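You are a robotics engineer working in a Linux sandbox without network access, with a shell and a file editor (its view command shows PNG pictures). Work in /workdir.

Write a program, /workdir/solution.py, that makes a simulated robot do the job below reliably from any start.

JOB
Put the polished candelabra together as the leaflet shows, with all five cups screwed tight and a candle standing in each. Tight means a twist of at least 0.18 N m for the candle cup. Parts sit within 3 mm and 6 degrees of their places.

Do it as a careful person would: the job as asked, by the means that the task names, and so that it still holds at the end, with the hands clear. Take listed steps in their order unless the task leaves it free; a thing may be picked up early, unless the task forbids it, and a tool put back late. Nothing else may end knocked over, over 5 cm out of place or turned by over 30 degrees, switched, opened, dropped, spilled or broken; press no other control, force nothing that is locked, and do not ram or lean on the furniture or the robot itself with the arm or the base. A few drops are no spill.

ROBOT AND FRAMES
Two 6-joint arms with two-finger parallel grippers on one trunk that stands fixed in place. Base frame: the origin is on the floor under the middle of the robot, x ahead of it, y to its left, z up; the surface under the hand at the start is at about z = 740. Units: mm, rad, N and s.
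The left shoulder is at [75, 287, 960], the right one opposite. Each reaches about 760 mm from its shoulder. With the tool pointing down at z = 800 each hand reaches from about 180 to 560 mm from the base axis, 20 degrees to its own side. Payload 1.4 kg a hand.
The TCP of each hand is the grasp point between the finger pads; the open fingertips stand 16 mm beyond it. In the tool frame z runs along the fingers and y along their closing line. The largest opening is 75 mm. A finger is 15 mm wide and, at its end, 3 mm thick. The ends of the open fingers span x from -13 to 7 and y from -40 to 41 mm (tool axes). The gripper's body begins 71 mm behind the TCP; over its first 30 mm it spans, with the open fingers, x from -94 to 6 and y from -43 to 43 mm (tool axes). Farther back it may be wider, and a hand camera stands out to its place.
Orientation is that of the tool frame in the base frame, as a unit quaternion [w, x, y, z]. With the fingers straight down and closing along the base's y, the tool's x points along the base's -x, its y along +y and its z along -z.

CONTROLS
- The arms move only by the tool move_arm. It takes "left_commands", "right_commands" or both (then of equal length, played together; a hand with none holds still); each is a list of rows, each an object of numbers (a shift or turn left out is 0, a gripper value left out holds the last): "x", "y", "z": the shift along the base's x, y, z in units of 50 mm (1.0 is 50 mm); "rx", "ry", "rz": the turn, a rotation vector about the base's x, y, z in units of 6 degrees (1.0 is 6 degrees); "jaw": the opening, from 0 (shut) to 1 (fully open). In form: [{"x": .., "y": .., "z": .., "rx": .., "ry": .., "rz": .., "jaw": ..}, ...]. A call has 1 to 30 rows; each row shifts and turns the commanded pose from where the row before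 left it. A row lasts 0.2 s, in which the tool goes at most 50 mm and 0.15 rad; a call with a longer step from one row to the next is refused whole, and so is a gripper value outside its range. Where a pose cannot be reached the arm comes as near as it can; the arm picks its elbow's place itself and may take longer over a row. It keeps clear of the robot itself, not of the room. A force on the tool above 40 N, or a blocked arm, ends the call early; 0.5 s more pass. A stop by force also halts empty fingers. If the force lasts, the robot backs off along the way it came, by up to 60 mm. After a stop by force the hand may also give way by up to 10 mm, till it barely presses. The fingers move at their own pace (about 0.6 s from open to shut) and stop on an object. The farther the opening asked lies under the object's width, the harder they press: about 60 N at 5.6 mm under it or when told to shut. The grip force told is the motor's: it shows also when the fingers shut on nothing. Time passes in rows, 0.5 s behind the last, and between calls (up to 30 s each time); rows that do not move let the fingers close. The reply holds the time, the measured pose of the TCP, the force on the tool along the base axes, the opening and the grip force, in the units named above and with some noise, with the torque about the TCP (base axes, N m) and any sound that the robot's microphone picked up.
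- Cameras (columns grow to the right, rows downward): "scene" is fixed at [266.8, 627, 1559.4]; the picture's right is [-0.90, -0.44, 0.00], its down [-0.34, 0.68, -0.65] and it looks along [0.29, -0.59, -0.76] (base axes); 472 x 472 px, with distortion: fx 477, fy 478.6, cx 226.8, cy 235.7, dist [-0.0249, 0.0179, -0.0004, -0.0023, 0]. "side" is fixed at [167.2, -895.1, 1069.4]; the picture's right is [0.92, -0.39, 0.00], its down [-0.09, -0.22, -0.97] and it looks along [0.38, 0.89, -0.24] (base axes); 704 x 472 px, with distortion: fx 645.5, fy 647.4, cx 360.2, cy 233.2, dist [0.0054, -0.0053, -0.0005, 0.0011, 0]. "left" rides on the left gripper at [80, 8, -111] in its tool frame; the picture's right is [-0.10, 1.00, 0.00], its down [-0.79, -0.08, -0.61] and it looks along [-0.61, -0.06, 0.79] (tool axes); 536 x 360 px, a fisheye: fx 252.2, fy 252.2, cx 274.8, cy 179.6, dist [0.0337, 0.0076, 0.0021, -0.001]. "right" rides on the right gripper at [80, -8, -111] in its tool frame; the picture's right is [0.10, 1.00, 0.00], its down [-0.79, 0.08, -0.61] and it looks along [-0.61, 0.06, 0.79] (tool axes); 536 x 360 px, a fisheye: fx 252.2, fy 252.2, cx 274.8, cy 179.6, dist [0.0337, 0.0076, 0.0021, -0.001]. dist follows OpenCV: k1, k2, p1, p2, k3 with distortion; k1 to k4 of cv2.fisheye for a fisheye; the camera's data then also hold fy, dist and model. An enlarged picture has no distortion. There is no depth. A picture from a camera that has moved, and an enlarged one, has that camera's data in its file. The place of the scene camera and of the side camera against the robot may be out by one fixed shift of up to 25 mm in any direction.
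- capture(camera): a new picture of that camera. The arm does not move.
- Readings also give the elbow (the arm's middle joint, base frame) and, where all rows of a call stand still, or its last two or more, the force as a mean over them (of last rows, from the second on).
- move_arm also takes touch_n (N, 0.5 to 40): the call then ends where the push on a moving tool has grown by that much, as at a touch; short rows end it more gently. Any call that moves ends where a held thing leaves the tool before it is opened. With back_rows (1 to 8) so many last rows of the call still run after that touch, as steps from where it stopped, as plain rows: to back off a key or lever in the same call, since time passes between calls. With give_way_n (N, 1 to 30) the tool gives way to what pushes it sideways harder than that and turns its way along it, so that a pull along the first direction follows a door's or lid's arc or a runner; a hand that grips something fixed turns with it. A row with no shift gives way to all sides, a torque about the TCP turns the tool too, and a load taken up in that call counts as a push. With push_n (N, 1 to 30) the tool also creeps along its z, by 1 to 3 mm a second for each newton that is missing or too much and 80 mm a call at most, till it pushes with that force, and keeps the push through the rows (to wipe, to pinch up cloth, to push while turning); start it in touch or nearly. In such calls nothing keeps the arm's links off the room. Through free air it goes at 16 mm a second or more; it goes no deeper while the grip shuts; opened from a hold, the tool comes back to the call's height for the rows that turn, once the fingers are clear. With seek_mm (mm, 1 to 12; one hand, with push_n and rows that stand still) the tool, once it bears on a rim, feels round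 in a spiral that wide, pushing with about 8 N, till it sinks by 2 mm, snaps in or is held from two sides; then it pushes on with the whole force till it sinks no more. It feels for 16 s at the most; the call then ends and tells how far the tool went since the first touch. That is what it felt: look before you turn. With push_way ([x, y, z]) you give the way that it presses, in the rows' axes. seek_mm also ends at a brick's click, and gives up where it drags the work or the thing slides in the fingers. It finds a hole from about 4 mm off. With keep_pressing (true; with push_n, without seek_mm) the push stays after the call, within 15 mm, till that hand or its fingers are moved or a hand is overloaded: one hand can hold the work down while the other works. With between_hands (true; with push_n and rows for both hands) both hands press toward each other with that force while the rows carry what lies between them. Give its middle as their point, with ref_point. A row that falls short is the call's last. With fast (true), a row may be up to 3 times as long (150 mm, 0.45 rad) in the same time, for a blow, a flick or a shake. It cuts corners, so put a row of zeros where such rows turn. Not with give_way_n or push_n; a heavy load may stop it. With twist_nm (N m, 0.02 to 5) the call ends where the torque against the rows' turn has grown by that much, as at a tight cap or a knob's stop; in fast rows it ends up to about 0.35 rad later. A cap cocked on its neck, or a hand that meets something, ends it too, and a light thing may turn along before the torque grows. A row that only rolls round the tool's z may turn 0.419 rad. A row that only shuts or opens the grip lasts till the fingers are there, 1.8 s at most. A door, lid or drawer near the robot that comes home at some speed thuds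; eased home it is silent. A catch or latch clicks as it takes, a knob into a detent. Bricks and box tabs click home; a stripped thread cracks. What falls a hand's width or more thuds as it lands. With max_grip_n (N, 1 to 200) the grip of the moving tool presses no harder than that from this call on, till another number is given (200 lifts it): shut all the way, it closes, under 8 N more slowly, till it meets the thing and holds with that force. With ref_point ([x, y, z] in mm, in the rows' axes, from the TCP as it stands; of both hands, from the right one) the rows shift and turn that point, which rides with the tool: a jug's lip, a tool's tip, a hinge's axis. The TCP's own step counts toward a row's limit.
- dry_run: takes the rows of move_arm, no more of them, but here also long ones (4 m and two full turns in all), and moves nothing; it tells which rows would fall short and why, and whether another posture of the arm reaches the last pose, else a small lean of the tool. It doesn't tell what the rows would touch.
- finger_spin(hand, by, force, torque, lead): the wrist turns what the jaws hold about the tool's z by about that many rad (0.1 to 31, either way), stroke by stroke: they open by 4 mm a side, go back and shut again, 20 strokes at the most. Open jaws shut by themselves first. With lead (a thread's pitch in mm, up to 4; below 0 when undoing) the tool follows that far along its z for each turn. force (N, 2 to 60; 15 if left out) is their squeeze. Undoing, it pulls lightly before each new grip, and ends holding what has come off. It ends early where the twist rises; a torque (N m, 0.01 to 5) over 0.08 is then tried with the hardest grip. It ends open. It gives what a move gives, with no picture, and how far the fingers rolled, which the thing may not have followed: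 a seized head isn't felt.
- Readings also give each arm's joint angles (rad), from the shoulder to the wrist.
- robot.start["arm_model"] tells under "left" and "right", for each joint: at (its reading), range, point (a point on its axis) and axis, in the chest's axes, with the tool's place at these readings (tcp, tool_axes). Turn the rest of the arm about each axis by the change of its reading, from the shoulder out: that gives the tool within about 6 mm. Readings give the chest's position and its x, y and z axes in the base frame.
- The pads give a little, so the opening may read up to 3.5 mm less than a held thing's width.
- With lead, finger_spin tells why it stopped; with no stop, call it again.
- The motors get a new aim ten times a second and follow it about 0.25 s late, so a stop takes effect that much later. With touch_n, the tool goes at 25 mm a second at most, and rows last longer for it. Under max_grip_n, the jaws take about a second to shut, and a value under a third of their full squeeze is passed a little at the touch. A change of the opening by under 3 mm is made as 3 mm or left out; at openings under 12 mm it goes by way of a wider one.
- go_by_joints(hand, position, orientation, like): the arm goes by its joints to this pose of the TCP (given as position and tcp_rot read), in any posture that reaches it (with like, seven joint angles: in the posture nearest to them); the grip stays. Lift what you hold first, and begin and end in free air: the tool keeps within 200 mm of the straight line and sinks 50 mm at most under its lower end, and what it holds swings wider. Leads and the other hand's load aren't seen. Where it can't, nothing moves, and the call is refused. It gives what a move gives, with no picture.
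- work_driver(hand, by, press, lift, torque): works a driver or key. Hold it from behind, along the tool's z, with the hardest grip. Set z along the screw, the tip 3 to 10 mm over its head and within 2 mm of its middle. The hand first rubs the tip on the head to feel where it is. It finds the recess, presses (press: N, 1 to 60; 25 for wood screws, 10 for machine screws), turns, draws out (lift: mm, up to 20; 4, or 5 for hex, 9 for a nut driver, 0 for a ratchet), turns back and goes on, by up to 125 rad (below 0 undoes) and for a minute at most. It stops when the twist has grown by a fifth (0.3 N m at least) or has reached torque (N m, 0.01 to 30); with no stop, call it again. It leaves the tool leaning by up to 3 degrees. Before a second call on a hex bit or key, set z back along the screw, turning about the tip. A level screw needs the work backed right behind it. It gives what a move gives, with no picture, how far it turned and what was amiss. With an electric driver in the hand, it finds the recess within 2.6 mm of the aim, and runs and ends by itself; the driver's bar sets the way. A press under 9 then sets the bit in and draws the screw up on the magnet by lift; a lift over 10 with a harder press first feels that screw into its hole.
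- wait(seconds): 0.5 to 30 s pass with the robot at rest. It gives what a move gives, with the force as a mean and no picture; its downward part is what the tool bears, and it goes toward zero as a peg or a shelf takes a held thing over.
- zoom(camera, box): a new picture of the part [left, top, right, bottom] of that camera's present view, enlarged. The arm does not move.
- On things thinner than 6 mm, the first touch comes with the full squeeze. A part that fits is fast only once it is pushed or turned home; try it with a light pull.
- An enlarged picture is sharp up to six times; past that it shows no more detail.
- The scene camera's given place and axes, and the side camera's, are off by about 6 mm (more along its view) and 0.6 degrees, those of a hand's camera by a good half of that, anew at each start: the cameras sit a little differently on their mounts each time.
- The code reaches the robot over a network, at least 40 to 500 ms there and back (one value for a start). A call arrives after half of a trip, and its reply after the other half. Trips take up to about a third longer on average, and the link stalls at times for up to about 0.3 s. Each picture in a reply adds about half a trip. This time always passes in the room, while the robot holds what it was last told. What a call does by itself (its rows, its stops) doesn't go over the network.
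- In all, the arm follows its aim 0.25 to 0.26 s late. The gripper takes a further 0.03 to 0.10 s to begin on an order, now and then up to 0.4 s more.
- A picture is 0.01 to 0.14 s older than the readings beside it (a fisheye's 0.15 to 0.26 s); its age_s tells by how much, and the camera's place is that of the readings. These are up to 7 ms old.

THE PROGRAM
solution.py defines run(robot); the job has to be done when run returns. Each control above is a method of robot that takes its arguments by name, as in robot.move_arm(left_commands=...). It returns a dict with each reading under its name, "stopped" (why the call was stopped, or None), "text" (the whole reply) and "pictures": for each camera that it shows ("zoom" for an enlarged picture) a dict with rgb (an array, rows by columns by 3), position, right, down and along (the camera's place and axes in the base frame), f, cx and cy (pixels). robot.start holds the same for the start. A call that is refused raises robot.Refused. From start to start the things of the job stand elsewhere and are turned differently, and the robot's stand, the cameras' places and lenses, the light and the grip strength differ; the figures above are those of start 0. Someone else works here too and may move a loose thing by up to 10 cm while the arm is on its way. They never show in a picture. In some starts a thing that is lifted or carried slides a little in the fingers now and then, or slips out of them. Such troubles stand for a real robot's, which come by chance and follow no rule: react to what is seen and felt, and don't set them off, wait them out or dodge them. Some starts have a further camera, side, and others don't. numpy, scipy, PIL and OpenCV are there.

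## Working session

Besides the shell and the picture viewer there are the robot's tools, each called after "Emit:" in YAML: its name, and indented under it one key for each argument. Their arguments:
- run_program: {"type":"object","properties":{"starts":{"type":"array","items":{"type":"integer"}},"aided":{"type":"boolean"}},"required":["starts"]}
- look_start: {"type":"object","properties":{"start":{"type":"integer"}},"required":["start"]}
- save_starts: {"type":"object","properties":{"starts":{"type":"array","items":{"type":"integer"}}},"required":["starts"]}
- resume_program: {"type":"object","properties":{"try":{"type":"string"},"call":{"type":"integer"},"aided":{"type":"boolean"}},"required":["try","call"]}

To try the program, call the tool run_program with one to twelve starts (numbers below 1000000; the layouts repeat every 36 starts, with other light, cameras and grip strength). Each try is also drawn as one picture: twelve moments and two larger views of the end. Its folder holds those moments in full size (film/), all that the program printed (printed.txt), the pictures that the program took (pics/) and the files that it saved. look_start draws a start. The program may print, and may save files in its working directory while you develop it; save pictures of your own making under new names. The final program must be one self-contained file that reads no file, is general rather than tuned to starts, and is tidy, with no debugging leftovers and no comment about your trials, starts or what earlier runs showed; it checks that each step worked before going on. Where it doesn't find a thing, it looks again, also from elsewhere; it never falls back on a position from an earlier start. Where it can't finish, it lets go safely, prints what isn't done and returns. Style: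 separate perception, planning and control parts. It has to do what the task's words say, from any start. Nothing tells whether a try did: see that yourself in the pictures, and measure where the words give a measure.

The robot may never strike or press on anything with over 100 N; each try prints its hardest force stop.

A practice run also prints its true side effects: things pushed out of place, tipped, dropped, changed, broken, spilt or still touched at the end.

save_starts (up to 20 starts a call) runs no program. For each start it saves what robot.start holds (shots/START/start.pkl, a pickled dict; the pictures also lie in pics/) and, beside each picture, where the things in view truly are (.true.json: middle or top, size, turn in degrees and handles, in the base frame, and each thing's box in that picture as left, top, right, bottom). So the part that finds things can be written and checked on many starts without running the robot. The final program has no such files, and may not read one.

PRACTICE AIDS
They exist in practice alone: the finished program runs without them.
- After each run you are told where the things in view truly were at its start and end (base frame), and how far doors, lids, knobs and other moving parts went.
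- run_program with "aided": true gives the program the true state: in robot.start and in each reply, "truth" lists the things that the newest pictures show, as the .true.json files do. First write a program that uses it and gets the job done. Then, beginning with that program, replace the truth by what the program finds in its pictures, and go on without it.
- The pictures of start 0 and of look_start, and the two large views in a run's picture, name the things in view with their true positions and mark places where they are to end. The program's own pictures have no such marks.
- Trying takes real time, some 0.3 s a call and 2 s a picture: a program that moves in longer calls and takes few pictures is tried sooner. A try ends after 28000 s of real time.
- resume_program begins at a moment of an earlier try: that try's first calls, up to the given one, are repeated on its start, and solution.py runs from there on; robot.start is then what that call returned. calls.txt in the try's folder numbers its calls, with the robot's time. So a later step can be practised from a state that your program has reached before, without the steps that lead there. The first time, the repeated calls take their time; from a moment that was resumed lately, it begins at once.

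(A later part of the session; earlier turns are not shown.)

```bash
cd /workdir; sed -n 1,400p dev/src/c_perception.py
```

```text
# ======================================================================================
# Perception: cameras, edges, and one joint estimate of where everything is
# ======================================================================================

class View:
    """One picture and its lens. Its pose is set from the estimate, not from the readings."""

    def __init__(self, picture):
        self.rgb = picture["rgb"]
        self.size = np.array(self.rgb.shape[1::-1])
        self.focal = np.array([picture["f"], picture.get("fy", picture["f"])], float)
        self.middle = np.array([picture["cx"], picture["cy"]], float)
        self.model, self.dist = picture.get("model"), picture.get("dist")
        axes = np.array([picture["right"], picture["down"], picture["along"]]).T
        self.pose = pose(Rotation.from_matrix(axes).as_matrix(), picture["position"])
        self.cache = {}

    def project(self, points):
        local = to_local(self.pose, np.atleast_2d(points))
        k = self.dist
        if self.model == "fisheye":
            r = np.hypot(local[:, 0], local[:, 1]) + 1e-9
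            a = np.arctan2(r, local[:, 2])
            xy = local[:, :2] * (a * np.polyval([k[3], k[2], k[1], k[0], 1], a * a) / r)[:, None]
        else:
            xy = local[:, :2] / np.maximum(local[:, 2:], 1.0)
            if self.model:
                x, y = xy.T
                r2 = x * x + y * y
                xy = (xy * np.polyval([k[4], k[1], k[0], 1], r2)[:, None]
                      + np.c_[2 * k[2] * x * y + k[3] * (r2 + 2 * x * x),
                              2 * k[3] * x * y + k[2] * (r2 + 2 * y * y)])
        return xy * self.focal + self.middle

    def shows(self, pixels, border=3):
        return ((pixels >= border) & (pixels < self.size - 1 - border)).all(1)

    def scale_at(self, point):
        """Pixels per mm."""
        return self.focal[0] / np.linalg.norm(point - self.pose[:3, 3])

    def motion(self, points):
        """Pixels per mm of shift along each base axis: points x 2 x 3."""
        here = self.project(points)
        return np.stack([(self.project(points + 0.05 * e) - here) / 0.05 for e in np.eye(3)], 2)

    def tones(self, blur, shrink=1):
        """The picture with its highlights compressed."""
        if (blur, shrink) not in self.cache:
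            image = np.sqrt(self.rgb.astype(np.float32) + 8)
            if shrink > 1:
                image = cv2.resize(image, None, fx=1 / shrink, fy=1 / shrink,
                                   interpolation=cv2.INTER_AREA)
            self.cache[blur, shrink] = cv2.GaussianBlur(image, (0, 0), blur)
        return self.cache[blur, shrink]

    def edges_along(self, pixels, normals, reach):
        """The clearest edges on each normal: their offsets in pixels, and strengths from 0 to 1."""
        blur = 1.0 if reach < 12 else 1.5
        step = blur / 2
        offsets = np.arange(-reach - 2 * step, reach + 2.1 * step, step)
        lines = []
        for aside in (-1.5, 0, 1.5):
            start = pixels + aside * blur * normals[:, ::-1] * [-1, 1]
            at = (start[:, None] + offsets[:, None] * normals[:, None]).astype(np.float32)
            lines.append(cv2.remap(self.tones(blur), at[..., 0], at[..., 1], cv2.INTER_CUBIC,
                                   borderMode=cv2.BORDER_REPLICATE))
        mean = sum(lines) / 3
        slope = np.linalg.norm(mean[:, 2:] - mean[:, :-2], axis=2)
        askew = np.linalg.norm(lines[2] - lines[0], axis=2)[:, 2:-2] / 3
        before, here, after = slope[:, :-2], slope[:, 1:-1], slope[:, 2:]
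        peak = (here > before) & (here >= after)
        where = offsets[2:-2] + np.where(peak, step / 2 * (before - after)
                                         / np.minimum(before - 2 * here + after, -1e-9), 0)
        strength = saturate(here - 1.5 * askew) * peak
        best = np.argsort(-strength, axis=1)[:, :max(3, int(reach / 4))]
        return np.take_along_axis(where, best, 1), np.take_along_axis(strength, best, 1)

    def edge_maps(self, shrink):
        """For eight directions, how much each pixel stands out as an edge of that direction."""
        if shrink not in self.cache:
            image = self.tones(0.8, shrink)
            gx, gy = cv2.Sobel(image, -1, 1, 0) / 8, cv2.Sobel(image, -1, 0, 1) / 8
            sizes = [np.linalg.norm(gx * c + gy * s, axis=2).astype(np.float32)
                     for c, s, _ in map(flat, np.arange(8) * np.pi / 8)]
            maps = [saturate(sizes[k] - 1.5 * sizes[k - 4]) for k in range(8)]
            self.cache[shrink] = np.array([m - 0.7 * cv2.GaussianBlur(m, (0, 0), 5) for m in maps])
        return self.cache[shrink]

    def best_shifts(self, pixels, normals, reach, shrink):
        """The few shifts in the picture that lay an outline best on its edges."""
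        r = int(np.ceil(reach / shrink))
        maps = np.pad(self.edge_maps(shrink), ((0, 0), (r + 1, r + 1), (r + 1, r + 1)))
        cells = np.round((pixels + 0.5) / shrink + 0.5).astype(int)
        ways = np.round(np.arctan2(normals[:, 1], normals[:, 0]) * 8 / np.pi).astype(int) % 8
        score = np.zeros((2 * r + 1, 2 * r + 1), np.float32)
        for (x, y), way in zip(cells, ways):
            score += maps[way, y:y + 2 * r + 1, x:x + 2 * r + 1]
        peaks = np.argwhere((score >= cv2.dilate(score, np.ones((5, 5))))
                            & (score >= score.max() - 0.25 * abs(score.max())))
        peaks = peaks[np.argsort(-score[tuple(peaks.T)])[:3]]
        return (peaks[:, ::-1] - r) * shrink


class Search:
    """Scores the places of a grid on the table and the tray as places of a thing in one picture."""

    STEP = 3.0

    def __init__(self, view, screens, grid):
        self.view, self.grid = view, grid
        self.shrink = int(np.clip(view.scale_at(grid.mean((0, 1))) * self.STEP / 2, 1, 5))
        self.open = self.uncovered(screens)
        self.edges = self.open * [cv2.dilate(edges, np.ones((3, 3)))
                                  for edges in view.edge_maps(self.shrink)]
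        red, green, blue = np.log(view.tones(0.8, self.shrink)).transpose(2, 0, 1) * 2
        warm, reddish = (tint - self.ground_tint(tint) for tint in (red - blue, red - green))
        alien = np.clip(np.maximum(warm / 0.4, reddish / 0.2) - 0.4, 0, 1)
        wax = np.clip((red - green - self.ground_tint(red - green).min() - 0.7) / 0.4, 0, 1)
        self.alien, self.wax = (2 * alien - 1) * self.open, wax * self.open

    def uncovered(self, screens):
        """1 where no known thing shows in the picture, else 0."""
        view = self.view
        image = np.ones(view.tones(0.8, self.shrink).shape[:2], np.float32)
        for shape, T in screens:
            for solid in shape.solids:
                points = to_world(T, solid.cloud)
                if to_local(view.pose, points)[:, 2].min() > 1:
                    pixels = np.clip(view.project(points) / self.shrink, -4000, 4000).astype(np.int32)
                    if isinstance(solid, Block):
                        cv2.fillConvexPoly(image, cv2.convexHull(pixels), 0)
                    else:
                        size = int(3 * view.scale_at(points[0]) / self.shrink) + 1
                        for pixel in pixels.tolist():
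                            cv2.circle(image, pixel, size, 0, -1)
        return image

    def ground_tint(self, tint):
        """The tint of table and tray: of each, the least warm of what covers much of it."""
        ground = np.zeros_like(tint)
        for level in np.unique(self.grid[..., 2]):
            places = self.grid[self.grid[..., 2] == level][::7]
            values = self.read(np.where(self.open > 0, tint, np.nan), places, np.nan)
            shown = np.isfinite(values)
            if shown.sum() > 20 and level == TABLE:
                ground[:] = np.percentile(values[shown], 25)
            elif shown.sum() > 20:
                pixels = (self.view.project(places[shown]) / self.shrink).astype(np.int32)
                cv2.fillConvexPoly(ground, cv2.convexHull(pixels),
                                   float(np.percentile(values[shown], 25)))
        return ground

    def read(self, image, points, outside=0.0, ways=None):
        pixels = self.view.project(points.reshape(-1, 3))
        shown = self.view.shows(pixels, 3 + self.shrink)
        x, y = (pixels * shown[:, None] / self.shrink + 0.5 / self.shrink).astype(int).T.reshape(
            2, *points.shape[:-1])
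        return np.where(shown.reshape(x.shape), image[y, x] if ways is None else image[ways, y, x],
                        outside)

    def evidence(self, kind, T):
        """For each place: the outline lies on edges, and the body stands out from the table."""
        shape, places = SHAPES[kind], self.grid.reshape(-1, 3)
        body = to_world(T, some(shape.cloud, 41))
        colour = 2 * self.wax if kind == "candle" else self.alien
        likely = np.flatnonzero(self.read(colour, body[::5] + places[:, None]).mean(1)
                                > (-0.2 if kind == "cross" else 0.3))
        patches = np.unique(places[likely, :2] // 60, axis=0, return_inverse=True)[1].ravel()
        score = np.zeros(len(places), np.float32)
        for patch in np.unique(patches):
            members = likely[patches == patch]
            at, middle = places[members, None], places[members].mean(0)
            eye = to_local(shifted(T, middle), self.view.pose[:3, 3])
            points, tangents = shape.outline(eye, shape.radius / 10)
            shown = some(np.flatnonzero(~shape.hides(points, eye)), 80)
            points, tangents = points[shown], tangents[shown]
            aside = 4 * unit(np.cross(tangents, points - eye))
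            ring = np.vstack([points + aside, points - aside])
            ring = ring[~shape.hides(ring + 200 * unit(ring - eye), eye)]
            along = np.einsum("nij,nj->ni", self.view.motion(to_world(T, points) + middle),
                              tangents @ T[:3, :3].T)
            ways = np.round(np.arctan2(along[:, 0], -along[:, 1]) * 8 / np.pi).astype(int) % 8
            score[members] = (0.5 * self.read(self.edges, to_world(T, points) + at, ways=ways).mean(1)
                              + 0.3 * self.read(colour, body + at).mean(1)
                              - 0.3 * self.read(colour, to_world(T, ring) + at).mean(1))
        return score.reshape(self.grid.shape[:2])

    def peaks(self, maps, poses, count):
        """The best few poses, no two at the same place; each map belongs to one of the poses."""
        best, which = np.max(maps, axis=0), np.argmax(maps, axis=0)
        tops = np.argwhere((best >= cv2.dilate(best, np.ones((9, 9)))) & (best > 0.3))
        tops = tops[np.argsort(-best[tuple(tops.T)])[:count]]
        return [(best[i, j], shifted(poses[which[i, j]], self.grid[i, j])) for i, j in tops]

    def among(self, kind, poses, count):
        return self.peaks([self.evidence(kind, T) for T in poses], poses, count)

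    def standing(self, kind):
        yaws = np.arange(0, 90, 5) * DEG if kind == "cross" else [0.0]
        return self.among(kind, [pose(turn(yaw * UP)) for yaw in yaws], 3)

    def fallen(self, kind):
        """Poses of a thing that is upside down or lies on its side, either way round."""
        found = []
        if kind in ("collar", "baluster", "pan", "cup"):
            found += self.among(kind, [resting(kind, turn([np.pi, 0, 0]))], 2)
        if kind in ("collar", "baluster", "sleeve", "cup", "candle"):
            poses = [resting(kind, turn(yaw * UP) @ turn([0, np.pi / 2, 0]))
                     for yaw in np.arange(0, 360, 10) * DEG]
            for worth, T in self.among(kind, poses, 2):
                middle = to_world(T, SHAPES[kind].centre)
                found += [(worth, T), (worth, turned_about(T, middle, np.pi * UP))]
        return found

    def tray(self):
        """The tray is a board that stands out from the table, with a row of candles."""
        board = self.read(self.alien, self.grid + TRAY_TOP * UP).astype(np.float32)
        candles = cv2.dilate(self.evidence("candle", pose(at=TRAY_TOP * UP)), np.ones((3, 3)))
        rim = np.array([(x, y) for x in np.linspace(-1, 1, 7) for y in np.linspace(-1, 1, 5)
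                        if max(abs(x), abs(y)) == 1])
        probes = ([(board, 0.3 / len(rim), at) for at in rim * (np.array(TRAY_HALF) - 9)]
                  + [(board, -0.3 / len(rim), at) for at in rim * (np.array(TRAY_HALF) + 9)]
                  + [(candles, 0.1, (column, TRAY_ROWS["candle"][0])) for column in TRAY_COLUMNS])
        poses = [pose(turn(yaw * UP)) for yaw in np.arange(0, 360, 2) * DEG]
        maps = [sum(weight * self.read_beside(image, T[:2, :2] @ at) for image, weight, at in probes)
                for T in poses]
        return self.peaks(maps, poses, 2)

    def read_beside(self, scores, offset):
        """For each place of the grid, the score of the place that lies offset from it."""
        return cv2.warpAffine(scores, np.c_[np.eye(2), offset[::-1] / -self.STEP], scores.shape[::-1])


def some(items, count):
    """At most so many of the items, evenly spread."""
    return items[np.linspace(0, len(items) - 1, min(len(items), count)).astype(int)]


def saturate(slope):
    squared = np.maximum(slope, 0) ** 2
    return squared / (squared + 0.04)


class Belief:
    """The covariance of the errors of all frames (an extended Kalman filter)."""

    def __init__(self):
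        self.cov = np.zeros((0, 0))
        self.frames = []

    def add(self, frame, sigma):
        index = np.arange(len(sigma)) + len(self.cov)
        self.cov = block_diag(self.cov, np.diag(np.square(sigma)))
        self.frames.append(frame)
        return index

    def fade(self, index, keep, sigma):
        """Keep a share of these errors and add new ones of size sigma."""
        self.cov[index] *= keep
        self.cov[:, index] *= keep
        self.cov[index, index] += np.square(sigma)

    def replace(self, index, J):
        """These errors become J @ (all errors)."""
        rows = J @ self.cov
        block = rows @ J.T
        self.cov[index], self.cov[:, index] = rows, rows.T
        self.cov[np.ix_(index, index)] = block

    def measure(self, J, miss, sigma):
        """Learn that J @ (all errors) is miss, give or take sigma."""
        gain = self.cov @ J / (J @ self.cov @ J + sigma ** 2)
        self.cov -= np.outer(gain, J @ self.cov)
        self.correct(gain * miss)

    def correct(self, errors):
        for frame in self.frames:
            frame.nudge(errors[frame.index])


def sigmas(across, along, tilt, yaw=0.0):
    return np.array([across, across, along, tilt, tilt, yaw])


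class Frame:
    """An uncertain pose, given in its parent's frame (None: the room)."""

    def __init__(self, belief, parent, local, sigma):
        self.belief, self.parent, self.local = belief, parent, local
        self.index = belief.add(self, sigma)

    def world(self):
        return self.parent.world() @ self.local if self.parent else self.local

    def at(self):
        return self.world()[:3, 3]

    def axis(self):
        return self.world()[:3, 2]

    def jacobian(self, point):
        """How all errors shift and turn this frame, as a twist about a point."""
        if self.parent:
            J, axes = self.parent.jacobian(point), self.parent.world()[:3, :3]
        else:
            J, axes = np.zeros((6, len(self.belief.cov))), np.eye(3)
        J[:, self.index] += lever(point - self.at()) @ block_diag(axes, axes)
        return J

    def nudge(self, errors):
        self.local = twisted(self.local, errors)

    def attach(self, parent, local, sigma):
        self.parent, self.local = parent, local
        self.belief.fade(self.index, 0.0, sigma)

    def hand_over(self, parent):
        """Stay in place, as sure as before, but from now on ride with another frame."""
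        T, J = self.world(), self.jacobian(self.at())
        if parent:
            axes = parent.world()[:3, :3].T
            J = block_diag(axes, axes) @ (J - parent.jacobian(self.at()))
            T = inverse(parent.world()) @ T
        self.belief.replace(self.index, J)
        self.parent, self.local = parent, T

    def loosen(self, sigma):
        self.belief.fade(self.index, 1.0, sigma)

    def set_offset(self, k, value, sigma):
        """Something has pushed the frame to this coordinate along its parent's axis k."""
        self.local[k, 3] = value
        self.belief.fade(self.index[k:k + 1], 0.0, sigma)


class Thing(Frame):
    """A frame with a shape. If it gets lost, it is first looked for at its haunts."""

    def __init__(self, belief, kind, parent, local, sigma, shape=None):
        super().__init__(belief, parent, local, sigma)
        self.kind, self.shape = kind, shape or SHAPES[kind]
        self.lost, self.haunts = False, []

    def cloud(self):
        return to_world(self.world(), self.shape.cloud)

    def centre(self):
        return to_world(self.world(), self.shape.centre)


class ToolFrame:
    """Where a hand truly is: its reading, plus what the motors do not see.

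    The errors are six joint offsets, five of the arm's footing, three of sag, the first joint's
    play, and a last small twist for the rest, which fades as the hand travels.
    """

    SIGMA = np.array([0.012, 0.012, 0.012, 0.05, 0.035, 0.04, 10, 7, 5, 0.012, 0.012,
                      0.008, 0.008, 0.01, 0.001])
    REST = np.array([0.55, 0.55, 0.4, 0.002, 0.002, 0.002])
    PLAY = 0.002

    def __init__(self, belief, chain, read, joints):
        self.belief, self.chain, self.parent = belief, chain, None
        self.errors = np.zeros(len(self.SIGMA) + 6)
        self.index = belief.add(self, np.r_[self.SIGMA, self.REST])
        self.read, self.joints, self.true = read, joints, None
        self.flank = 0.0

    def update(self, read, joints):
        step = twist_between(self.read, read)
        way = np.linalg.norm(step[:3]) + 150 * np.linalg.norm(step[3:])
        keep = np.exp(-(way + 25 * (way > 0.5)) / 200)
        self.errors[-6:] *= keep
        self.belief.fade(self.index[-6:], keep, self.REST * np.sqrt(1 - keep ** 2))
        self.flank = self.flank_at(joints)
        self.read, self.joints, self.true = read, joints, None

    def flank_at(self, joints):
        """Where in its play, from -1 to 1, the first joint lies after a move to these joints."""
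        return np.clip(self.flank - (joints[0] - self.joints[0]) / self.PLAY, -1, 1)

    def sag_arms(self, joints):
        T, points, axes = self.chain.links(joints)
        outward = np.cross(axes[1], UP)
        return np.array([(points[4] - points[1]) @ outward / 300,
                         (points[4] - points[2]) @ outward / 300,
                         (T[:3, 3] - points[3]) @ outward / 100])

    def true_of(self, read, joints):
        e = self.errors
        bent = joints + e[:6] + np.r_[(self.PLAY + e[14]) * self.flank_at(joints),
                                      e[11:14] * self.sag_arms(joints), 0, 0]
        T = self.chain.links(bent)[0] @ inverse(self.chain.links(joints)[0]) @ read
        T = shifted(turned_about(T, self.chain.root, np.r_[e[9:11], 0]), e[6:9])
        return twisted(T, e[-6:])

    def read_for(self, true, joints):
        """The reading, and the joints, at which the hand truly has this pose."""
```

```bash
cd /workdir; sed -n 400,740p dev/src/c_perception.py
```

```text
        """The reading, and the joints, at which the hand truly has this pose."""
        read = twisted(true, twist_between(self.world(), self.read))
        for _ in range(3):
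            joints = self.chain.solve(read, joints)[0]
            read = twisted(read, twist_between(self.true_of(read, joints), true))
        return read, joints

    def world(self):
        if self.true is None:
            self.true = self.true_of(self.read, self.joints)
        return self.true

    def at(self):
        return self.world()[:3, 3]

    def jacobian(self, point):
        by_joints = self.chain.jacobian(self.joints + self.errors[:6])[1]
        by_footing = lever(self.at() - self.chain.root)[:, :5]
        own = np.c_[by_joints, by_footing, by_joints[:, 1:4] * self.sag_arms(self.joints),
                    by_joints[:, 0] * self.flank, np.eye(6)]
        J = np.zeros((6, len(self.belief.cov)))
        J[:, self.index] = lever(point - self.at()) @ own
        return J

    def nudge(self, errors):
        self.errors += errors
        self.true = None


class Fit:
    """Lays the outlines of some things on the edges of one picture.

    The unknowns y are independent and of unit variance; spread @ y gives each thing's twist
    against the camera.
    """

    def __init__(self, belief, camera, view, things, screens):
        self.view, self.things, self.screens = view, things, screens
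        view.pose = camera.world()
        self.poses = [thing.world() for thing in things]
        self.random = np.random.default_rng(0)
        relative = np.vstack([t.jacobian(t.at()) - camera.jacobian(t.at()) for t in things])
        cov = relative @ belief.cov @ relative.T + block_diag(*map(self.shape_error, things))
        size = np.tile([1, 1, 1, 50, 50, 50], len(things))
        values, vectors = np.linalg.eigh(cov * size * size[:, None])
        vectors, values = vectors[:, values > 1e-4], values[values > 1e-4]
        self.spread = vectors * np.sqrt(values) / size[:, None]
        self.gain = belief.cov @ relative.T @ (vectors / np.sqrt(values) * size[:, None])
        self.y, self.cov = np.zeros(len(values)), np.eye(len(values))
        self.scores, self.counts = np.zeros(len(things)), np.zeros(len(things))
        self.score = 0.0

    def shape_error(self, thing):
        """What slightly wrong sizes and blurred edges may do to a thing's apparent pose."""
        line = thing.centre() - self.view.pose[:3, 3]
        pixel = 1 / self.view.scale_at(thing.centre())
        depth = (0.03 + 0.15 * pixel) / thing.shape.radius
        return block_diag(np.eye(3) * (0.03 + 0.1 * pixel) ** 2 + np.outer(line, line) * depth ** 2,
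                          np.eye(3) * (1.5 * depth) ** 2)

    def moved(self, y):
        return [twisted(T, t) for T, t in zip(self.poses, (self.spread @ y).reshape(-1, 6))]

    def outlines(self, y):
        """Visible outline points: pixels, normals, pixels per unknown, and the thing of each."""
        view, eye = self.view, self.view.pose[:3, 3]
        placed = [(thing.shape, T) for thing, T in zip(self.things, self.moved(y))]
        points, tangents, owners = [], [], []
        for k, (shape, T) in enumerate(placed):
            step = max(0.6, 4 / view.scale_at(to_world(T, shape.centre)))
            p, t = shape.outline(to_local(T, eye), step)
            points.append(to_world(T, p))
            tangents.append(t @ T[:3, :3].T)
            owners.append(np.full(len(p), k))
        points, tangents, owners = np.vstack(points), np.vstack(tangents), np.concatenate(owners)
        seen = np.flatnonzero(view.shows(view.project(points)))
        for shape, T in placed + self.screens:
            if len(seen):
                seen = seen[~shape.hides(to_local(T, points[seen]), to_local(T, eye))]
        seen = seen[::len(seen) // 1200 + 1]
        points, tangents, owners = points[seen], tangents[seen], owners[seen]
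        motion = view.motion(points)
        normals = unit(np.einsum("nij,nj->ni", motion, tangents))[:, ::-1] * [1, -1]
        arms = points - np.array([T[:3, 3] for _, T in placed])[owners]
        motion = np.concatenate([motion, np.cross(arms[:, None], motion)], 2)
        motion = motion @ self.spread.reshape(len(placed), 6, -1)[owners]
        return view.project(points), normals, motion, owners

    def first_guesses(self):
        """Where the whole outline may lie; searched in the picture if that is very unsure."""
        pixels, normals, motion, _ = self.outlines(self.y)
        if len(pixels) < 15:
            return []
        whole = motion.mean(0)
        reach = 3 * np.linalg.norm(whole, 2)
        if reach < 12:
            return [(self.y, self.cov)]
        size = np.linalg.det(np.cov(pixels.T)) ** 0.25
        shrink = int(np.clip(round(min(reach / 12, size / 14)), 1, 5))
        gain = whole.T @ np.linalg.inv(whole @ whole.T + np.eye(2) * (1.5 * shrink) ** 2)
        return [(gain @ shift, self.cov - gain @ whole)
                for shift in self.view.best_shifts(pixels, normals, min(reach, 250), shrink)]

    def refine(self, y, doubt):
        """One round: find the edges near the outline, then the unknowns that most agree with."""
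        pixels, normals, motion, owners = self.outlines(y)
        if len(pixels) < 15:
            return None
        J = np.einsum("ni,nij->nj", normals, motion)
        reach = np.clip(2.5 * np.percentile(np.sqrt(((J @ doubt) * J).sum(1)), 85), 4, 30)
        offsets, strengths = self.view.edges_along(pixels, normals, reach)
        fine = max(0.7, reach / 14)
        coarse = max(fine, reach / 5)
        weight = min(0.2, 50 / len(J))

        def agreement(steps, width):
            return strengths * np.exp(-0.5 * ((offsets - (steps @ J.T)[..., None]) / width) ** 2)

        draws = self.random.normal(size=(500, len(y))) * self.random.uniform(0.3, 1.2, (500, 1))
        draws = draws @ np.linalg.cholesky(doubt + 1e-10 * np.eye(len(y))).T
        grid = np.arange(-reach - 4 * coarse, reach + 4 * coarse, coarse / 2)
        table = (strengths[:, None]
                 * np.exp(-0.5 * ((grid[:, None] - offsets[:, None]) / coarse) ** 2)).max(2)
        cells = np.clip(np.round((draws @ J.T - grid[0]) / (coarse / 2)), 0, len(grid) - 1)
        rank = np.argsort(-table[np.arange(len(J)), cells.astype(int)].sum(1))
        steps = np.vstack([np.zeros(len(y)), draws[rank[:9]]])
        for width in np.r_[np.geomspace(coarse, fine, 6), fine, fine]:
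            shares = agreement(steps, width)
            shares *= weight / width ** 2 / (shares.sum(2, keepdims=True) + 0.15)
            info = J.T @ (shares.sum(2)[..., None] * J) + np.eye(len(y))
            steps = np.linalg.solve(info, ((shares * offsets).sum(2) @ J - y)[..., None])[..., 0]
        hits = agreement(steps, 1.3 * fine).max(2)
        k = np.argmax(3 * weight * hits.sum(1) - 0.5 * ((y + steps) ** 2).sum(1))
        return y + steps[k], np.linalg.inv(info[k]), hits[k], owners

    def solve(self, guesses=None):
        for y, doubt in self.first_guesses() if guesses is None else guesses:
            for widen in (25, 9, 4):
                result = self.refine(y, doubt)
                if result is None:
                    break
                y, cov, hits, owners = result
                doubt = np.linalg.inv(np.linalg.inv(cov) / widen + np.eye(len(y)))
            if result is not None and hits.mean() > self.score:
                self.y, self.cov, self.score = y, cov, hits.mean()
                self.counts = np.bincount(owners, minlength=len(self.things))
                self.scores = (np.bincount(owners, hits, len(self.things))
                               / np.maximum(self.counts, 1))
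        return self

    def solve_near(self, within):
        """Solve, searching only about so many mm round the present estimate."""
        size = np.tile([1, 1, 1, 50, 50, 50], len(self.things))[:, None]
        moved = np.abs(self.spread * size).max(0)
        return self.solve([(self.y, np.diag(np.minimum(1, within / moved) ** 2))])

    def shows(self, thing):
        """Whether enough of this thing's outline is in view and lies on edges."""
        k = self.things.index(thing)
        return self.counts[k] >= 12 and self.scores[k] > 0.42

    def largest_shift(self):
        return np.abs((self.spread @ self.y).reshape(-1, 6) * [1, 1, 1, 100, 100, 100]).max()

    def commit(self, belief):
        belief.correct(self.gain @ self.y)
        belief.cov -= self.gain @ (np.eye(len(self.y)) - self.cov) @ self.gain.T
        belief.cov = (belief.cov + belief.cov.T) / 2


class Camera(Frame):
    def __init__(self, belief, name, picture, tool=None):
        self.name, self.lens = name, View(picture)
        if tool:
            local, sigma = inverse(tool.read) @ self.lens.pose, [3.5] * 3 + [0.007] * 3
        else:
            local, sigma = self.lens.pose, [14] * 3 + [0.012] * 3
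        super().__init__(belief, tool, local, sigma)

    def box_around(self, points, margin):
        """The square of this camera's picture that holds the points, or None if it misses them."""
        self.lens.pose = self.world()
        pixels = self.lens.project(points)
        pixels = pixels[self.lens.shows(pixels)]
        if len(pixels) < 0.3 * len(points):
            return None
        middle = (pixels.min(0) + pixels.max(0)) / 2
        half = np.ptp(pixels, axis=0).max() / 2 + margin * self.lens.scale_at(points.mean(0))
        half = np.clip(half, 42, self.lens.size.min() / 2 - 1)
        middle = np.clip(middle, half, self.lens.size - half)
        return [int(v) for v in np.r_[middle - half, middle + half]]


class Scene:
    """What is known of the room, and the means to look at it."""

    GOOD, SURE = 0.38, 0.5

    def __init__(self, link, belief, hands):
        self.link, self.belief, self.hands = link, belief, hands
        self.cameras = {name: Camera(belief, name, picture,
                                     hands[name].frame if name in hands else None)
                        for name, picture in link.start["pictures"].items()}
        self.fixed = [camera for name, camera in self.cameras.items() if name not in hands]
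        self.things = []

    def add(self, kind, parent, local, sigma):
        self.things.append(Thing(self.belief, kind, parent, local, sigma))
        return self.things[-1]

    def remove(self, thing):
        family = self.family(thing)
        self.things = [t for t in self.things if t not in family]

    def family(self, root):
        """A thing and all that rests on it."""
        return [root] + [t for child in self.things if child.parent is root
                         for t in self.family(child)]

    def level(self, points):
        """The height of the table, or of the tray, under some points."""
        height = np.full(points.shape[:-1], TABLE)
        for tray in self.things:
            if tray.kind == "tray":
                local = to_local(tray.world(), points)
                height += TRAY_TOP * (np.abs(local[..., :2]) < TRAY_HALF).all(-1)
        return height

    def grid(self, low, high, step):
        """Places on the table and the tray."""
        xs, ys = (np.arange(a, b, step) for a, b in zip(low, high))
        grid = np.stack(np.meshgrid(xs, ys, [TABLE], indexing="ij"), -1)[:, :, 0]
        grid[..., 2] = self.level(grid)
        return grid

    def screens(self, camera, but):
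        """All that may stand between a camera and what it looks at."""
        screens = [(t.shape, t.world()) for t in self.things if t not in but]
        for name, hand in self.hands.items():
            if hand.fingers not in but:
                screens += hand.shapes(with_camera=name != camera.name)
        return screens

    def picture(self, camera, points=None, margin=5.0):
        """A new picture: enlarged round the points if there are any. None if they are not in view."""
        if points is None:
            return View(self.link.call("capture", camera=camera.name)["pictures"][camera.name])
        region = camera.box_around(points, margin)
        if region is None:
            return None
        return View(self.link.call("zoom", camera=camera.name, box=region)["pictures"]["zoom"])

    def fit(self, camera, view, things):
        return Fit(self.belief, camera, view, things, self.screens(camera, things))

    def accept(self, camera, fit):
        """Take a fit into the estimate. After a big change it is done again from there."""
        if fit.largest_shift() > 4:
            self.belief.correct(fit.gain @ fit.y)
            fit = self.fit(camera, fit.view, fit.things).solve_near(1.5)
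        fit.commit(self.belief)
        return fit

    def observe(self, camera, view, things, slack=None):
        """Fit things to a picture and learn from it. Gives the fit, or None if they aren't there.

        slack tells for some frames how far they may have slipped unseen. That they did is
        believed only if it makes the picture fit clearly better.
        """
        if view is None:
            return None
        fit, cov = self.fit(camera, view, things).solve(), self.belief.cov
        if slack:
            self.belief.cov = cov.copy()
            for frame, sigma in slack.items():
                frame.loosen(sigma)
            slipped = self.fit(camera, view, things).solve()
            if slipped.score > max(fit.score + (0.04 if things[1:] else 0.08), self.SURE):
                fit = slipped
            else:
                self.belief.cov = cov
        return self.accept(camera, fit) if fit.score > self.GOOD else None

    def doubt(self, a, b, point):
        """Covariance of the twist of one frame against another, about a point."""
        J = a.jacobian(point) - b.jacobian(point)
        return J @ self.belief.cov @ J.T

    def look(self, camera, things, points=None, slack=None):
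        """Zoom in on things, or on some points of them, and fit them."""
        if points is None:
            points = np.vstack([thing.cloud() for thing in things])
        margin = 3 + 5 * bool(slack) + 2.5 * max(np.sqrt(np.linalg.eigvalsh(
            self.doubt(thing, camera, points.mean(0))[:3, :3])[-1]) for thing in things[:3])
        return self.observe(camera, self.picture(camera, points, margin), things, slack)

    def see(self, camera, thing, slack):
        """Whether a thing is where it is believed to be, give or take the slack."""
        fit = self.look(camera, self.family(thing), slack={thing: slack})
        return fit is not None and fit.score > 0.45

    def search(self, camera, view, but, low, high):
        view.pose = camera.world()
        return Search(view, self.screens(camera, but), self.grid(low, high, Search.STEP))

    def lay(self, thing, T, across):
        """Believe that a thing lies loose at about this pose, across mm to either side."""
        if is_upright(T) and abs(T[2, 3] - self.level(T[:3, 3])) < 0.1:
            sigma = sigmas(across, 0.02, 0.0002, 0.2 * (thing.kind in ("cross", "tray")))
        else:
            sigma = sigmas(across, 2.0, 0.1, 0.2)
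        thing.attach(None, T, sigma)

    def identify(self, camera, thing, poses, least=SURE):
        """Look closely at each pose proposed for a thing; take the best, if it is there at all."""
        before, best = thing.world(), (least, None, None)
        for T in poses:
            self.lay(thing, T, 40)
            view = self.picture(camera, thing.cloud(), 12)
            if view is not None:
                fit = self.fit(camera, view, self.family(thing)).solve_near(2.5)
                if fit.score > best[0] and fit.counts.sum() > 60:
                    best = (fit.score, T, view)
        _, T, view = best
        self.lay(thing, before if T is None else T, 40)
        if T is not None:
            self.accept(camera, self.fit(camera, view, self.family(thing)).solve_near(2.5))
        return T is not None


def likeliest(candidates):
    """The poses of those candidates whose worth comes near the best."""
    best = max((worth for worth, _ in candidates), default=0.0)
    return [T for worth, T in candidates if worth > 0.7 * best]
```

```bash
cd /workdir; cat dev/src/e_control.py dev/src/f_job.py
```

```text
# ======================================================================================
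# Control: the link to the robot and the hands' moves
# ======================================================================================

STILL = np.zeros(6)


class Trouble(Exception):
    """A step did not work."""


class Link:
    """Passes calls to the robot and hands each new reading to the hands."""

    def __init__(self, robot):
        self.robot, self.start, self.reading = robot, robot.start, robot.start
        self.hands = []

    def call(self, name, **arguments):
        try:
            reply = getattr(self.robot, name)(**arguments)
        except self.robot.Refused as refusal:
            raise Trouble(f"{name} was refused: {refusal}") from refusal
        if "left_position" in reply:
            self.reading = reply
            for hand in self.hands:
                hand.frame.update(*hand.readings())
        return reply


class Hand:
    """One arm and its gripper. All poses given to it are true poses, not readings."""

    def __init__(self, link, belief, side):
        self.link, self.side = link, side
        self.frame = ToolFrame(belief, Chain(link.start, side), *self.readings())
        self.fingers = Thing(belief, "fingers", self.frame, pose(),
                             [0.5, 0.15, 0.8, 0.004, 0.004, 0.002], OPEN_FINGERS)
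        self.held, self.pitch = None, 0.0
        link.hands.append(self)

    def value(self, name):
        return self.link.reading[f"{self.side}_{name}"]

    def readings(self):
        w, x, y, z = self.value("tcp_rot")
        return (pose(Rotation.from_quat([x, y, z, w]).as_matrix(), self.value("position")),
                np.array(self.value("joint angles"))[MOVING_JOINTS])

    def pose(self):
        return self.frame.world()

    def yaw(self):
        """The tool's yaw, counted the way round that the wrist has turned."""
        bearing = self.frame.chain.bearing(self.frame.at())
        return bearing + wrap(tool_yaw(self.pose()) - bearing)

    def shapes(self, with_camera=True):
        T, half = self.pose(), self.value("width") / 2
        shapes = [(FINGER_SHAPES[side], shifted(T, side * half * T[:3, 1])) for side in (1, -1)]
        return shapes + [(PALM_SHAPE, T)] + [(CAMERA_SHAPE, T)] * with_camera

    def play(self, rows, **options):
        return self.link.call("move_arm", **{f"{self.side}_commands": rows}, **options)["stopped"]

    def send(self, twists, jaw=None, **options):
        """Set the jaws, play one twist a row, and come to rest. Gives the reason of a stop."""
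        rows = [dict(zip(("x", "y", "z", "rx", "ry", "rz"),
                         map(float, np.r_[t[:3] / 50, t[3:] / (6 * DEG)])))
                for t in [*twists, STILL, STILL]]
        rest = rows[-2:]
        if jaw is not None:
            rows.insert(0, {"jaw": float(np.clip(jaw / FULL_OPEN, 0, 1))})
        for k in range(0, len(rows), 30):
            stop = self.play(rows[k:k + 30], **options)
            if stop:
                self.play(rest)
                return stop
        return None

    def move(self, *goals, step=35.0, jaw=None, **options):
        """Go through poses on straight lines, by at most step mm a row."""
        twists, here, joints = [], self.frame.read, self.frame.joints
        for goal in goals:
            read, joints = self.frame.read_for(goal, joints)
            twist = twist_between(here, read)
            count = int(max(np.linalg.norm(twist[:3]) / step, np.linalg.norm(twist[3:]) / 0.148)) + 1
            twists += [twist / count] * count
            here = read
        if len(twists) > 1:
            twists = [twists[0] * 0.35, twists[0] * 0.65, *twists[1:-1],
                      twists[-1] * 0.65, twists[-1] * 0.35]
        return self.send(twists, jaw, **options)

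    def miss(self, goal):
        """How far the hand is from a pose, in mm; its height counts half."""
        miss = twist_between(self.pose(), goal)
        return max(np.linalg.norm(miss[:2]), abs(miss[2]) / 2, 40 * np.linalg.norm(miss[3:]))

    def settle(self, goal, within, tries=4):
        """Correct what the joints' friction leaves."""
        for _ in range(tries):
            if self.miss(goal) > within:
                self.move(goal)

    def lower(self, goal, step, force):
        """Go down to a pose, or till something bears. Friction can pass for that, so try twice."""
        for _ in range(2):
            if not self.move(goal, step=step, touch_n=force) or self.frame.at()[2] < goal[2, 3] + 3:
                break

    def arc(self, point, axis, angle):
        """Poses that turn the tool about an axis through a point."""
        count = int(abs(angle) / 0.135) + 1
        return [turned_about(self.pose(), point, axis * angle * (k + 1) / count)
                for k in range(count)]

    def open(self, width=FULL_OPEN):
        self.send([], jaw=width)

    def shut(self, force):
        self.send([], jaw=0, max_grip_n=force)

    def holds(self, kind):
        return abs(self.value("width") - GRIPS[kind].width) < 4.5

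    def carrying(self, point, axis, yaw):
        """The tool's pose, with this yaw, that has the held thing at a point and along an axis."""
        T = self.held.world()
        R = turn_onto(T[:3, 2], axis)
        R = turn(wrap(yaw - tool_yaw(pose(R) @ self.pose())) * axis) @ R
        return pose(R @ T[:3, :3], point) @ inverse(T) @ self.pose()


# ======================================================================================
# The job
# ======================================================================================

TABLE_AREA = ((170, -650), (780, 520))
# Places to look at the table from, for the left hand: x, y, z, and yaw and pitch in degrees.
VIEWPOINTS = [(310, 250, 950, 0, 25), (320, 170, 950, -50, 15), (330, 330, 935, 25, 10)]
PARKING = (250, 420, 950, 0, 0)
ON_TABLE = sigmas(0.0, 0.02, 0.0002)
SLIDE_IN_FINGERS = np.array([4, 0.2, 4, 0.02, 0.12, 0.03])
TIGHT_ENOUGH, TIGHT_AIM = 0.24, 0.30


class Job:
    def __init__(self, robot):
        self.link, self.belief = Link(robot), Belief()
        self.hands = {side: Hand(self.link, self.belief, side) for side in ("left", "right")}
        self.scene = Scene(self.link, self.belief, self.hands)
        self.parts, self.lost = {}, []
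        self.busy = None

    # ---- getting about

    def obstacles(self, *but):
        return Obstacles([t for t in self.scene.things if t not in but])

    def station(self, hand, x, y, z, yaw, pitch):
        side = 1 if hand.side == "left" else -1
        return pose(tool_axes(side * yaw * DEG, pitch * DEG), (x, side * y, z))

    def travel(self, hand, goal, jaw=None):
        """Take a hand to a pose on a clear way, with the other hand out of the way."""
        if self.busy not in (None, hand):
            self.park()
        self.busy = hand
        way = route(hand, goal, self.obstacles(hand.held))
        if way is None:
            raise Trouble("there is no clear way")
        stop = hand.move(*way, jaw=jaw)
        self.check_hold(hand)
        if stop:
            raise Trouble(f"a move was {stop}")

    def park(self):
        if self.busy:
            self.travel(self.busy, self.station(self.busy, *PARKING))
        self.busy = None

    def back_off(self):
        """After trouble: let go of what is not carried, and rise till the hand is clear."""
        hand = self.busy
        if hand is None:
            return
        if not hand.held:
            hand.open(min(FULL_OPEN, max(hand.value("width") + 10, 40)))
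        obstacles, top = self.obstacles(hand.held), hand.pose()
        for rise in np.arange(0, 180, 10)[:, None] * UP:
            if reach(hand, [shifted(hand.pose(), rise)]) < 0.02:
                break
            top = shifted(hand.pose(), rise)
            if (obstacles.to_hand(top, hand.value("width")) > 15
                    and (not hand.held or obstacles.to_points(hand.held.cloud() + rise) > 12)):
                break
        hand.move(top, step=8)

    def attempt(self, step, *arguments):
        """Do a step; after trouble, back off and try it again."""
        for left in range(6, -1, -1):
            try:
                return step(*arguments)
            except Trouble:
                self.back_off()
                if not left:
                    raise

    # ---- looking

    def look(self, hand, things, points=None, slack=None):
        return self.scene.look(self.scene.cameras[hand.side], things, points, slack)

    def cameras(self, hand):
        return [self.scene.cameras[hand.side]] + self.scene.fixed

    def viewpoints(self, hand):
        """Move a hand to one place after another to look at the table from."""
        for viewpoint in VIEWPOINTS:
            self.travel(hand, self.station(hand, *viewpoint))
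            yield self.scene.cameras[hand.side]

    def survey(self):
        """Find all things. Seeing them from several places also tells how each arm is off."""
        wanted = {"right": ["tray"], "left": ["foot", "cross", "baluster", "collar", "sleeve"]}
        for side, kinds in wanted.items():
            hand = self.hands[side]
            self.look(hand, [hand.fingers])
            for camera in self.viewpoints(hand):
                self.discover(camera, kinds)
        self.park()
        kinds = wanted["right"] + wanted["left"]
        for camera in self.scene.fixed:
            self.discover(camera, kinds)
        missing = [kind for kind in kinds if kind not in self.parts]
        if missing:
            raise Trouble(f"cannot find the {', '.join(missing)}")

    def discover(self, camera, kinds):
        """Fit the known things to a new picture, and search it for the kinds still missing."""
        scene, view = self.scene, self.scene.picture(camera)
        if scene.things:
            scene.observe(camera, view, list(scene.things))
        for kind in kinds:
            if kind in self.parts:
                scene.look(camera, scene.family(self.parts[kind]))
                continue
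            search = scene.search(camera, view, [], *TABLE_AREA)
            thing = scene.add(kind, None, pose(), ON_TABLE)
            if kind == "tray":
                for row, (y, z) in TRAY_ROWS.items():
                    for x in TRAY_COLUMNS:
                        scene.add(row, thing, pose(at=(x, y, z)), sigmas(0.4, 0.05, 0.004))
            candidates = search.tray() if kind == "tray" else search.standing(kind)
            if scene.identify(camera, thing, candidates):
                self.parts[kind] = thing
            else:
                scene.remove(thing)

    def find_again(self, thing):
        """Search for a thing that is not where it was: nearby first, then from other places."""
        scene, centre = self.scene, thing.at()[:2]
        hand = self.busy or self.hands["left" if centre[1] > 0 else "right"]

        def cameras():
            for camera in self.cameras(hand):
                yield camera, (centre - 150, centre + 150)
            for camera in self.viewpoints(hand):
                yield camera, TABLE_AREA
            self.park()
            for camera in scene.fixed:
                yield camera, TABLE_AREA

        for camera, area in cameras():
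            search = scene.search(camera, scene.picture(camera), scene.family(thing), *area)
            if scene.identify(camera, thing, search.standing(thing.kind)):
                self.lost.remove(thing)
                return
        raise Trouble(f"cannot find the {thing.kind}")

    def lose(self, thing, why):
        self.lost.append(thing)
        raise Trouble(f"the {thing.kind} {why}")

    def see(self, hand, thing, slack):
        fit = self.look(hand, [thing], slack={thing: slack})
        return fit is not None and fit.score > 0.45

    def stack(self):
        return self.scene.family(self.parts["foot"])

    def stack_slack(self):
        return {thing: sigmas(3, 0, 0) if thing.kind == "foot" else sigmas(0, 0, 0.01, 0.12)
                for thing in self.stack() if thing.kind in ("foot", "cross")}

    # ---- taking and setting down

    def check_hold(self, hand):
        thing = hand.held
        if thing and not hand.holds(thing.kind):
            hand.held = None
            thing.attach(None, pose(at=np.r_[thing.at()[:2], TABLE]), sigmas(30, 0.02, 0.0002))
            self.lose(thing, "has slipped out of the fingers")

    def close_on(self, hand, thing, force):
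        hand.shut(force)
        if not hand.holds(thing.kind):
            raise Trouble(f"the fingers have missed the {thing.kind}")
        thing.hand_over(hand.fingers)
        thing.set_offset(1, 0.0, 0.15)
        hand.held = thing

    def take(self, thing, seat):
        """Pick a thing up in a way that suits its seat. Gives the hand that holds it."""
        if self.busy and self.busy.held is thing:
            return self.busy
        plan = plan_take(self.hands.values(), thing, seat, self.obstacles(thing))
        if plan is None:
            raise Trouble(f"no hand can get at the {thing.kind}")
        (hand, hand.pitch, yaw), grip = plan, GRIPS[thing.kind]

        def over(height):
            return grip.tool(thing.at() + height * UP, yaw, hand.pitch)

        self.travel(hand, over(grip.hover), jaw=grip.opening)
        thing.loosen(sigmas(0.5, 0, 0))
        if not self.see(hand, thing, sigmas(5, 0, 0, 0.1 * (thing.kind == "cross"))):
            self.lose(thing, "is not where it was")
        hand.settle(over(grip.hover), within=2.5)
        hand.lower(over(2), step=5, force=20)
        if not self.see(hand, thing, sigmas(3, 0, 0)):
            self.lose(thing, "is not where it was")
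        if hand.miss(over(2)) > 4:
            raise Trouble(f"the hand does not get down to the {thing.kind}")
        hand.settle(over(0), within=0.8)
        self.close_on(hand, thing, grip.force)
        thing.loosen([0.4, 0.1, 0.3, 0.008, 0.015, 0.01])
        top = shifted(hand.pose(), grip.lift * UP)
        hand.move(top, step=10)
        self.check_hold(hand)
        hand.settle(top, within=2.5, tries=2)
        self.look_at_held(hand)
        return hand

    def look_at_held(self, hand):
        self.check_hold(hand)
        hand.held.loosen(SLIDE_IN_FINGERS / 20)
        if not self.see(hand, hand.held, SLIDE_IN_FINGERS):
            self.see(hand, hand.held, 3 * SLIDE_IN_FINGERS)

    def align(self, hand, seat):
        """Bring the held thing right over its seat. Gives the tool's pose for any height."""
        thing, stack = hand.held, self.stack()
        yaw = plan_put(hand, seat, hand.pitch, self.obstacles(thing))[1]
        if yaw is None:
            raise Trouble(f"the hand cannot get at the place of the {thing.kind}")

        def over(height):
            return hand.carrying(seat.point(height), seat.bearer.axis(), yaw)

        self.travel(hand, over(seat.entry + 18))
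        self.look_at_held(hand)
        if not any(self.scene.look(camera, stack, slack=self.stack_slack())
                   for camera in self.cameras(hand)):
            self.lose(stack[0], "is not where it was")
        hand.move(over(seat.entry + 4), step=10)
        mouth = seat.point(seat.entry + HUB_BOTTOM * (thing.kind == "cross"))
        near = mouth + box((-25, 25), (-25, 25), (-25, 25))
        for camera in self.scene.fixed:
            self.scene.look(camera, [thing] + stack, near)
        for _ in range(5):
            self.check_hold(hand)
            self.look(hand, [thing] + stack, near, {thing: SLIDE_IN_FINGERS})
            if np.linalg.norm(seat.offset(thing)[:2]) < 0.6 and hand.miss(over(seat.entry + 3)) < 1.2:
                break
            hand.settle(over(seat.entry + 3), within=0.4, tries=3)
        return over

    def insert(self, seat):
        """Take the thing for a seat and lower it onto that. Gives the hand, which still holds it."""
        hand = self.take(self.thing_for(seat), seat)
        thing, over = hand.held, self.align(hand, seat)

        def sink(height, short):
            here = seat.offset(thing)[2]
            hand.lower(shifted(hand.pose(), (height - here) * seat.bearer.axis()), 2.5, force=12)
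            self.check_hold(hand)
            if seat.offset(thing)[2] > height + short:
                raise Trouble(f"the {thing.kind} does not go down")

        if seat.entry > 30:
            sink(seat.entry - 25, short=7)
            hand.lower(over(5), step=5, force=15)
        sink(seat.rest - 2, short=5)
        return hand

    def thing_for(self, seat):
        """The thing that goes on a seat; anything lost is searched for first."""
        while self.lost:
            self.find_again(self.lost[0])
        if seat.thing is None:
            stack = self.stack()
            loose = [t for t in self.scene.things if t.kind == seat.kind and t not in stack]
            seat.thing = min(loose, key=lambda t: np.linalg.norm(t.at() - stack[0].at()))
        return seat.thing

    def leave_on(self, hand, seat, height=0.0):
        """From now on the held thing counts as resting on its seat."""
        thing, hand.held = hand.held, None
        yaw = heading(to_local(pose(seat.bearer.world()[:3, :3]), thing.world()[:3, 0]))
        thing.attach(seat.bearer, pose(turn(yaw * UP), seat.place + height * UP),
                     sigmas(0.3, 0.4, 0.006, 0.03 * (thing.kind == "cross")))
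        for frame, sigma in self.stack_slack().items():
            frame.loosen(sigma / 10)

    def withdraw(self, hand, seat):
        """Open, rise clear of the thing on a seat, and see that it sits there."""
        thing, grip = seat.thing, GRIPS[seat.kind]
        rise = seat.entry + 18 if seat.kind in STACK else grip.hover - 8
        hand.move(shifted(hand.pose(), rise * UP), step=20, jaw=grip.opening)
        self.confirm(seat, self.cameras(hand))

    def confirm(self, seat, cameras):
        thing, stack = seat.thing, self.stack()
        slack = {**self.stack_slack(), thing: sigmas(1.5, 4, 0.06)}
        for camera in cameras:
            fit = self.scene.look(camera, stack, thing.centre() + 1.6 * (thing.cloud() - thing.centre()), slack)
            if (fit and fit.shows(thing) and np.linalg.norm(seat.offset(thing)) < 2.5
                    and angle_between(thing.axis(), UP) < 5 * DEG):
                return
        raise Trouble(f"the {thing.kind} does not sit in its place")

    # ---- the leaflet's steps

    def place_foot(self):
        """Stand the foot where both hands can work over it."""
        while self.lost:
            self.find_again(self.lost[0])
        foot, grip = self.parts["foot"], GRIPS["foot"]
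        spot = work_spot(self.scene.things, [hand.frame.chain.root for hand in self.hands.values()])
        seat = Seat("foot", Frame(self.belief, None, pose(at=spot), STILL), (0, 0, 0), grip.hover - 18)
        if not foot.parent and np.linalg.norm(foot.at() - spot) < 12:
            return
        hand = self.take(foot, seat)
        yaw = plan_put(hand, seat, hand.pitch, self.obstacles(foot))[1]
        self.travel(hand, hand.carrying(spot + 15 * UP, UP, yaw))
        self.look_at_held(hand)
        hand.settle(hand.carrying(spot + 5 * UP, UP, yaw), within=1.5)
        hand.move(shifted(hand.pose(), -12 * UP), step=2)
        hand.held = None
        foot.attach(None, pose(at=np.r_[foot.at()[:2], TABLE]), sigmas(3, 0.02, 0.0002))
        hand.open()
        hand.move(grip.tool(foot.at() + grip.hover * UP, yaw, grip.pitches[0]), step=20)
        if not self.see(hand, foot, sigmas(8, 0, 0)):
            self.lose(foot, "is not where it was put")

    def mount(self, seat):
        hand = self.insert(seat)
        self.leave_on(hand, seat)
        self.withdraw(hand, seat)

    def screw_on(self, seat):
        """Set a cup on its stud and turn it, stroke by stroke, till it is tight."""
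        hand, grip = self.insert(seat), GRIPS["cup"]
        cup = hand.held
        pitch, low, high = plan_strokes(hand, seat, self.obstacles(cup))
        idle = [0.07]
        for _ in range(int(45 / max(high - low, 1))):
            angle = min(0.0, low - hand.yaw())
            if not hand.move(*hand.arc(cup.at(), seat.bearer.axis(), angle), twist_nm=0.12):
                idle.append(hand.value("torque")[2])
            elif self.tighten(hand, seat, low, np.median(idle)):
                self.leave_on(hand, seat)
                return self.withdraw(hand, seat)
            self.leave_on(hand, seat, np.clip(seat.offset(cup)[2], 0, seat.rest + 1))
            hand.move(*hand.arc(cup.at(), seat.bearer.axis(), high - hand.yaw()), jaw=grip.opening)
            self.look(hand, self.stack(), cup.cloud(), self.stack_slack())
            hand.settle(grip.tool(cup.at(), high, pitch), within=1.0)
            self.close_on(hand, cup, grip.force)
        raise Trouble("a cup does not get tight")

    def tighten(self, hand, seat, low, idle):
        """Turn on in small steps, pressing so that the foot stays put, and read the twist.

        idle is what the wrist reads when the cup turns freely. Tells if the cup is tight.
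        """
        hand.shut(45)
        twists = [0.0]
        while hand.yaw() > low and len(twists) < 14:
            goal = turned_about(hand.pose(), hand.held.at(), -0.07 * seat.bearer.axis())
            hand.move(shifted(goal, -0.5 * UP))
            twists.append(hand.value("torque")[2] - idle)
            if min(twists[-2:]) > TIGHT_AIM:
                return True
            if len(twists) > 6 and max(twists[-3:]) < 0.08:
                return False
        return len(twists) > 10 and np.median(twists[-4:]) > TIGHT_ENOUGH

    def studs(self, kind, above, entry, rest=0.0):
        """Seats on the five studs: the middle one, then those of the arms, the farthest first."""
        foot, cross = self.parts["foot"], self.parts["cross"]
        arms = [Seat(kind, cross, ARM_RADIUS * flat(quarter) + (ARM_SEAT + above) * UP, entry, rest)
                for quarter in QUARTERS]
        root = self.hands["right"].frame.chain.root
        arms.sort(key=lambda seat: -np.linalg.norm(seat.point() - root))
        return [Seat(kind, foot, (STACK_TOP + above) * UP, entry, rest)] + arms

    def steps(self):
        """The steps in the leaflet's order: a name, a method and its arguments."""
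        yield "finding the parts", self.survey
        yield "standing the foot", self.place_foot
        foot = self.parts["foot"]
        for kind, height in STACK.items():
            seat = Seat(kind, foot, height * UP, ROD_TOP - height)
            if kind == "cross":
                seat.entry -= HUB_BOTTOM
                seat.yaw = cross_yaw(foot.at(), self.hands["right"].frame.chain.root)
            yield f"the {kind}", self.mount, seat
        stud = ARM_STUD_TOP - ARM_SEAT
        for k, seat in enumerate(self.studs("pan", 0, stud)):
            yield f"pan {k + 1} of 5", self.mount, seat
        # The middle cup comes first because it clamps the cross.
        cups = self.studs("cup", PAN_FLOOR, stud - PAN_FLOOR, rest=3.5)
        for k, seat in enumerate(cups):
            yield f"cup {k + 1} of 5", self.screw_on, seat
        candles = [Seat("candle", seat.thing, CUP_FLOOR * UP, CUP_RIM - CUP_FLOOR)
                   for seat in cups[1:] + cups[:1]]
        for k, seat in enumerate(candles):
            yield f"candle {k + 1} of 5", self.mount, seat
        yield "moving the hands clear", self.park


def run(robot):
    job = Job(robot)
    for name, *step in job.steps():
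        try:
            job.attempt(*step)
        except Trouble as trouble:
            print(f"Not done: {name} and all that follows, because {trouble}.")
            return
    print("The candelabra is put together.")
```

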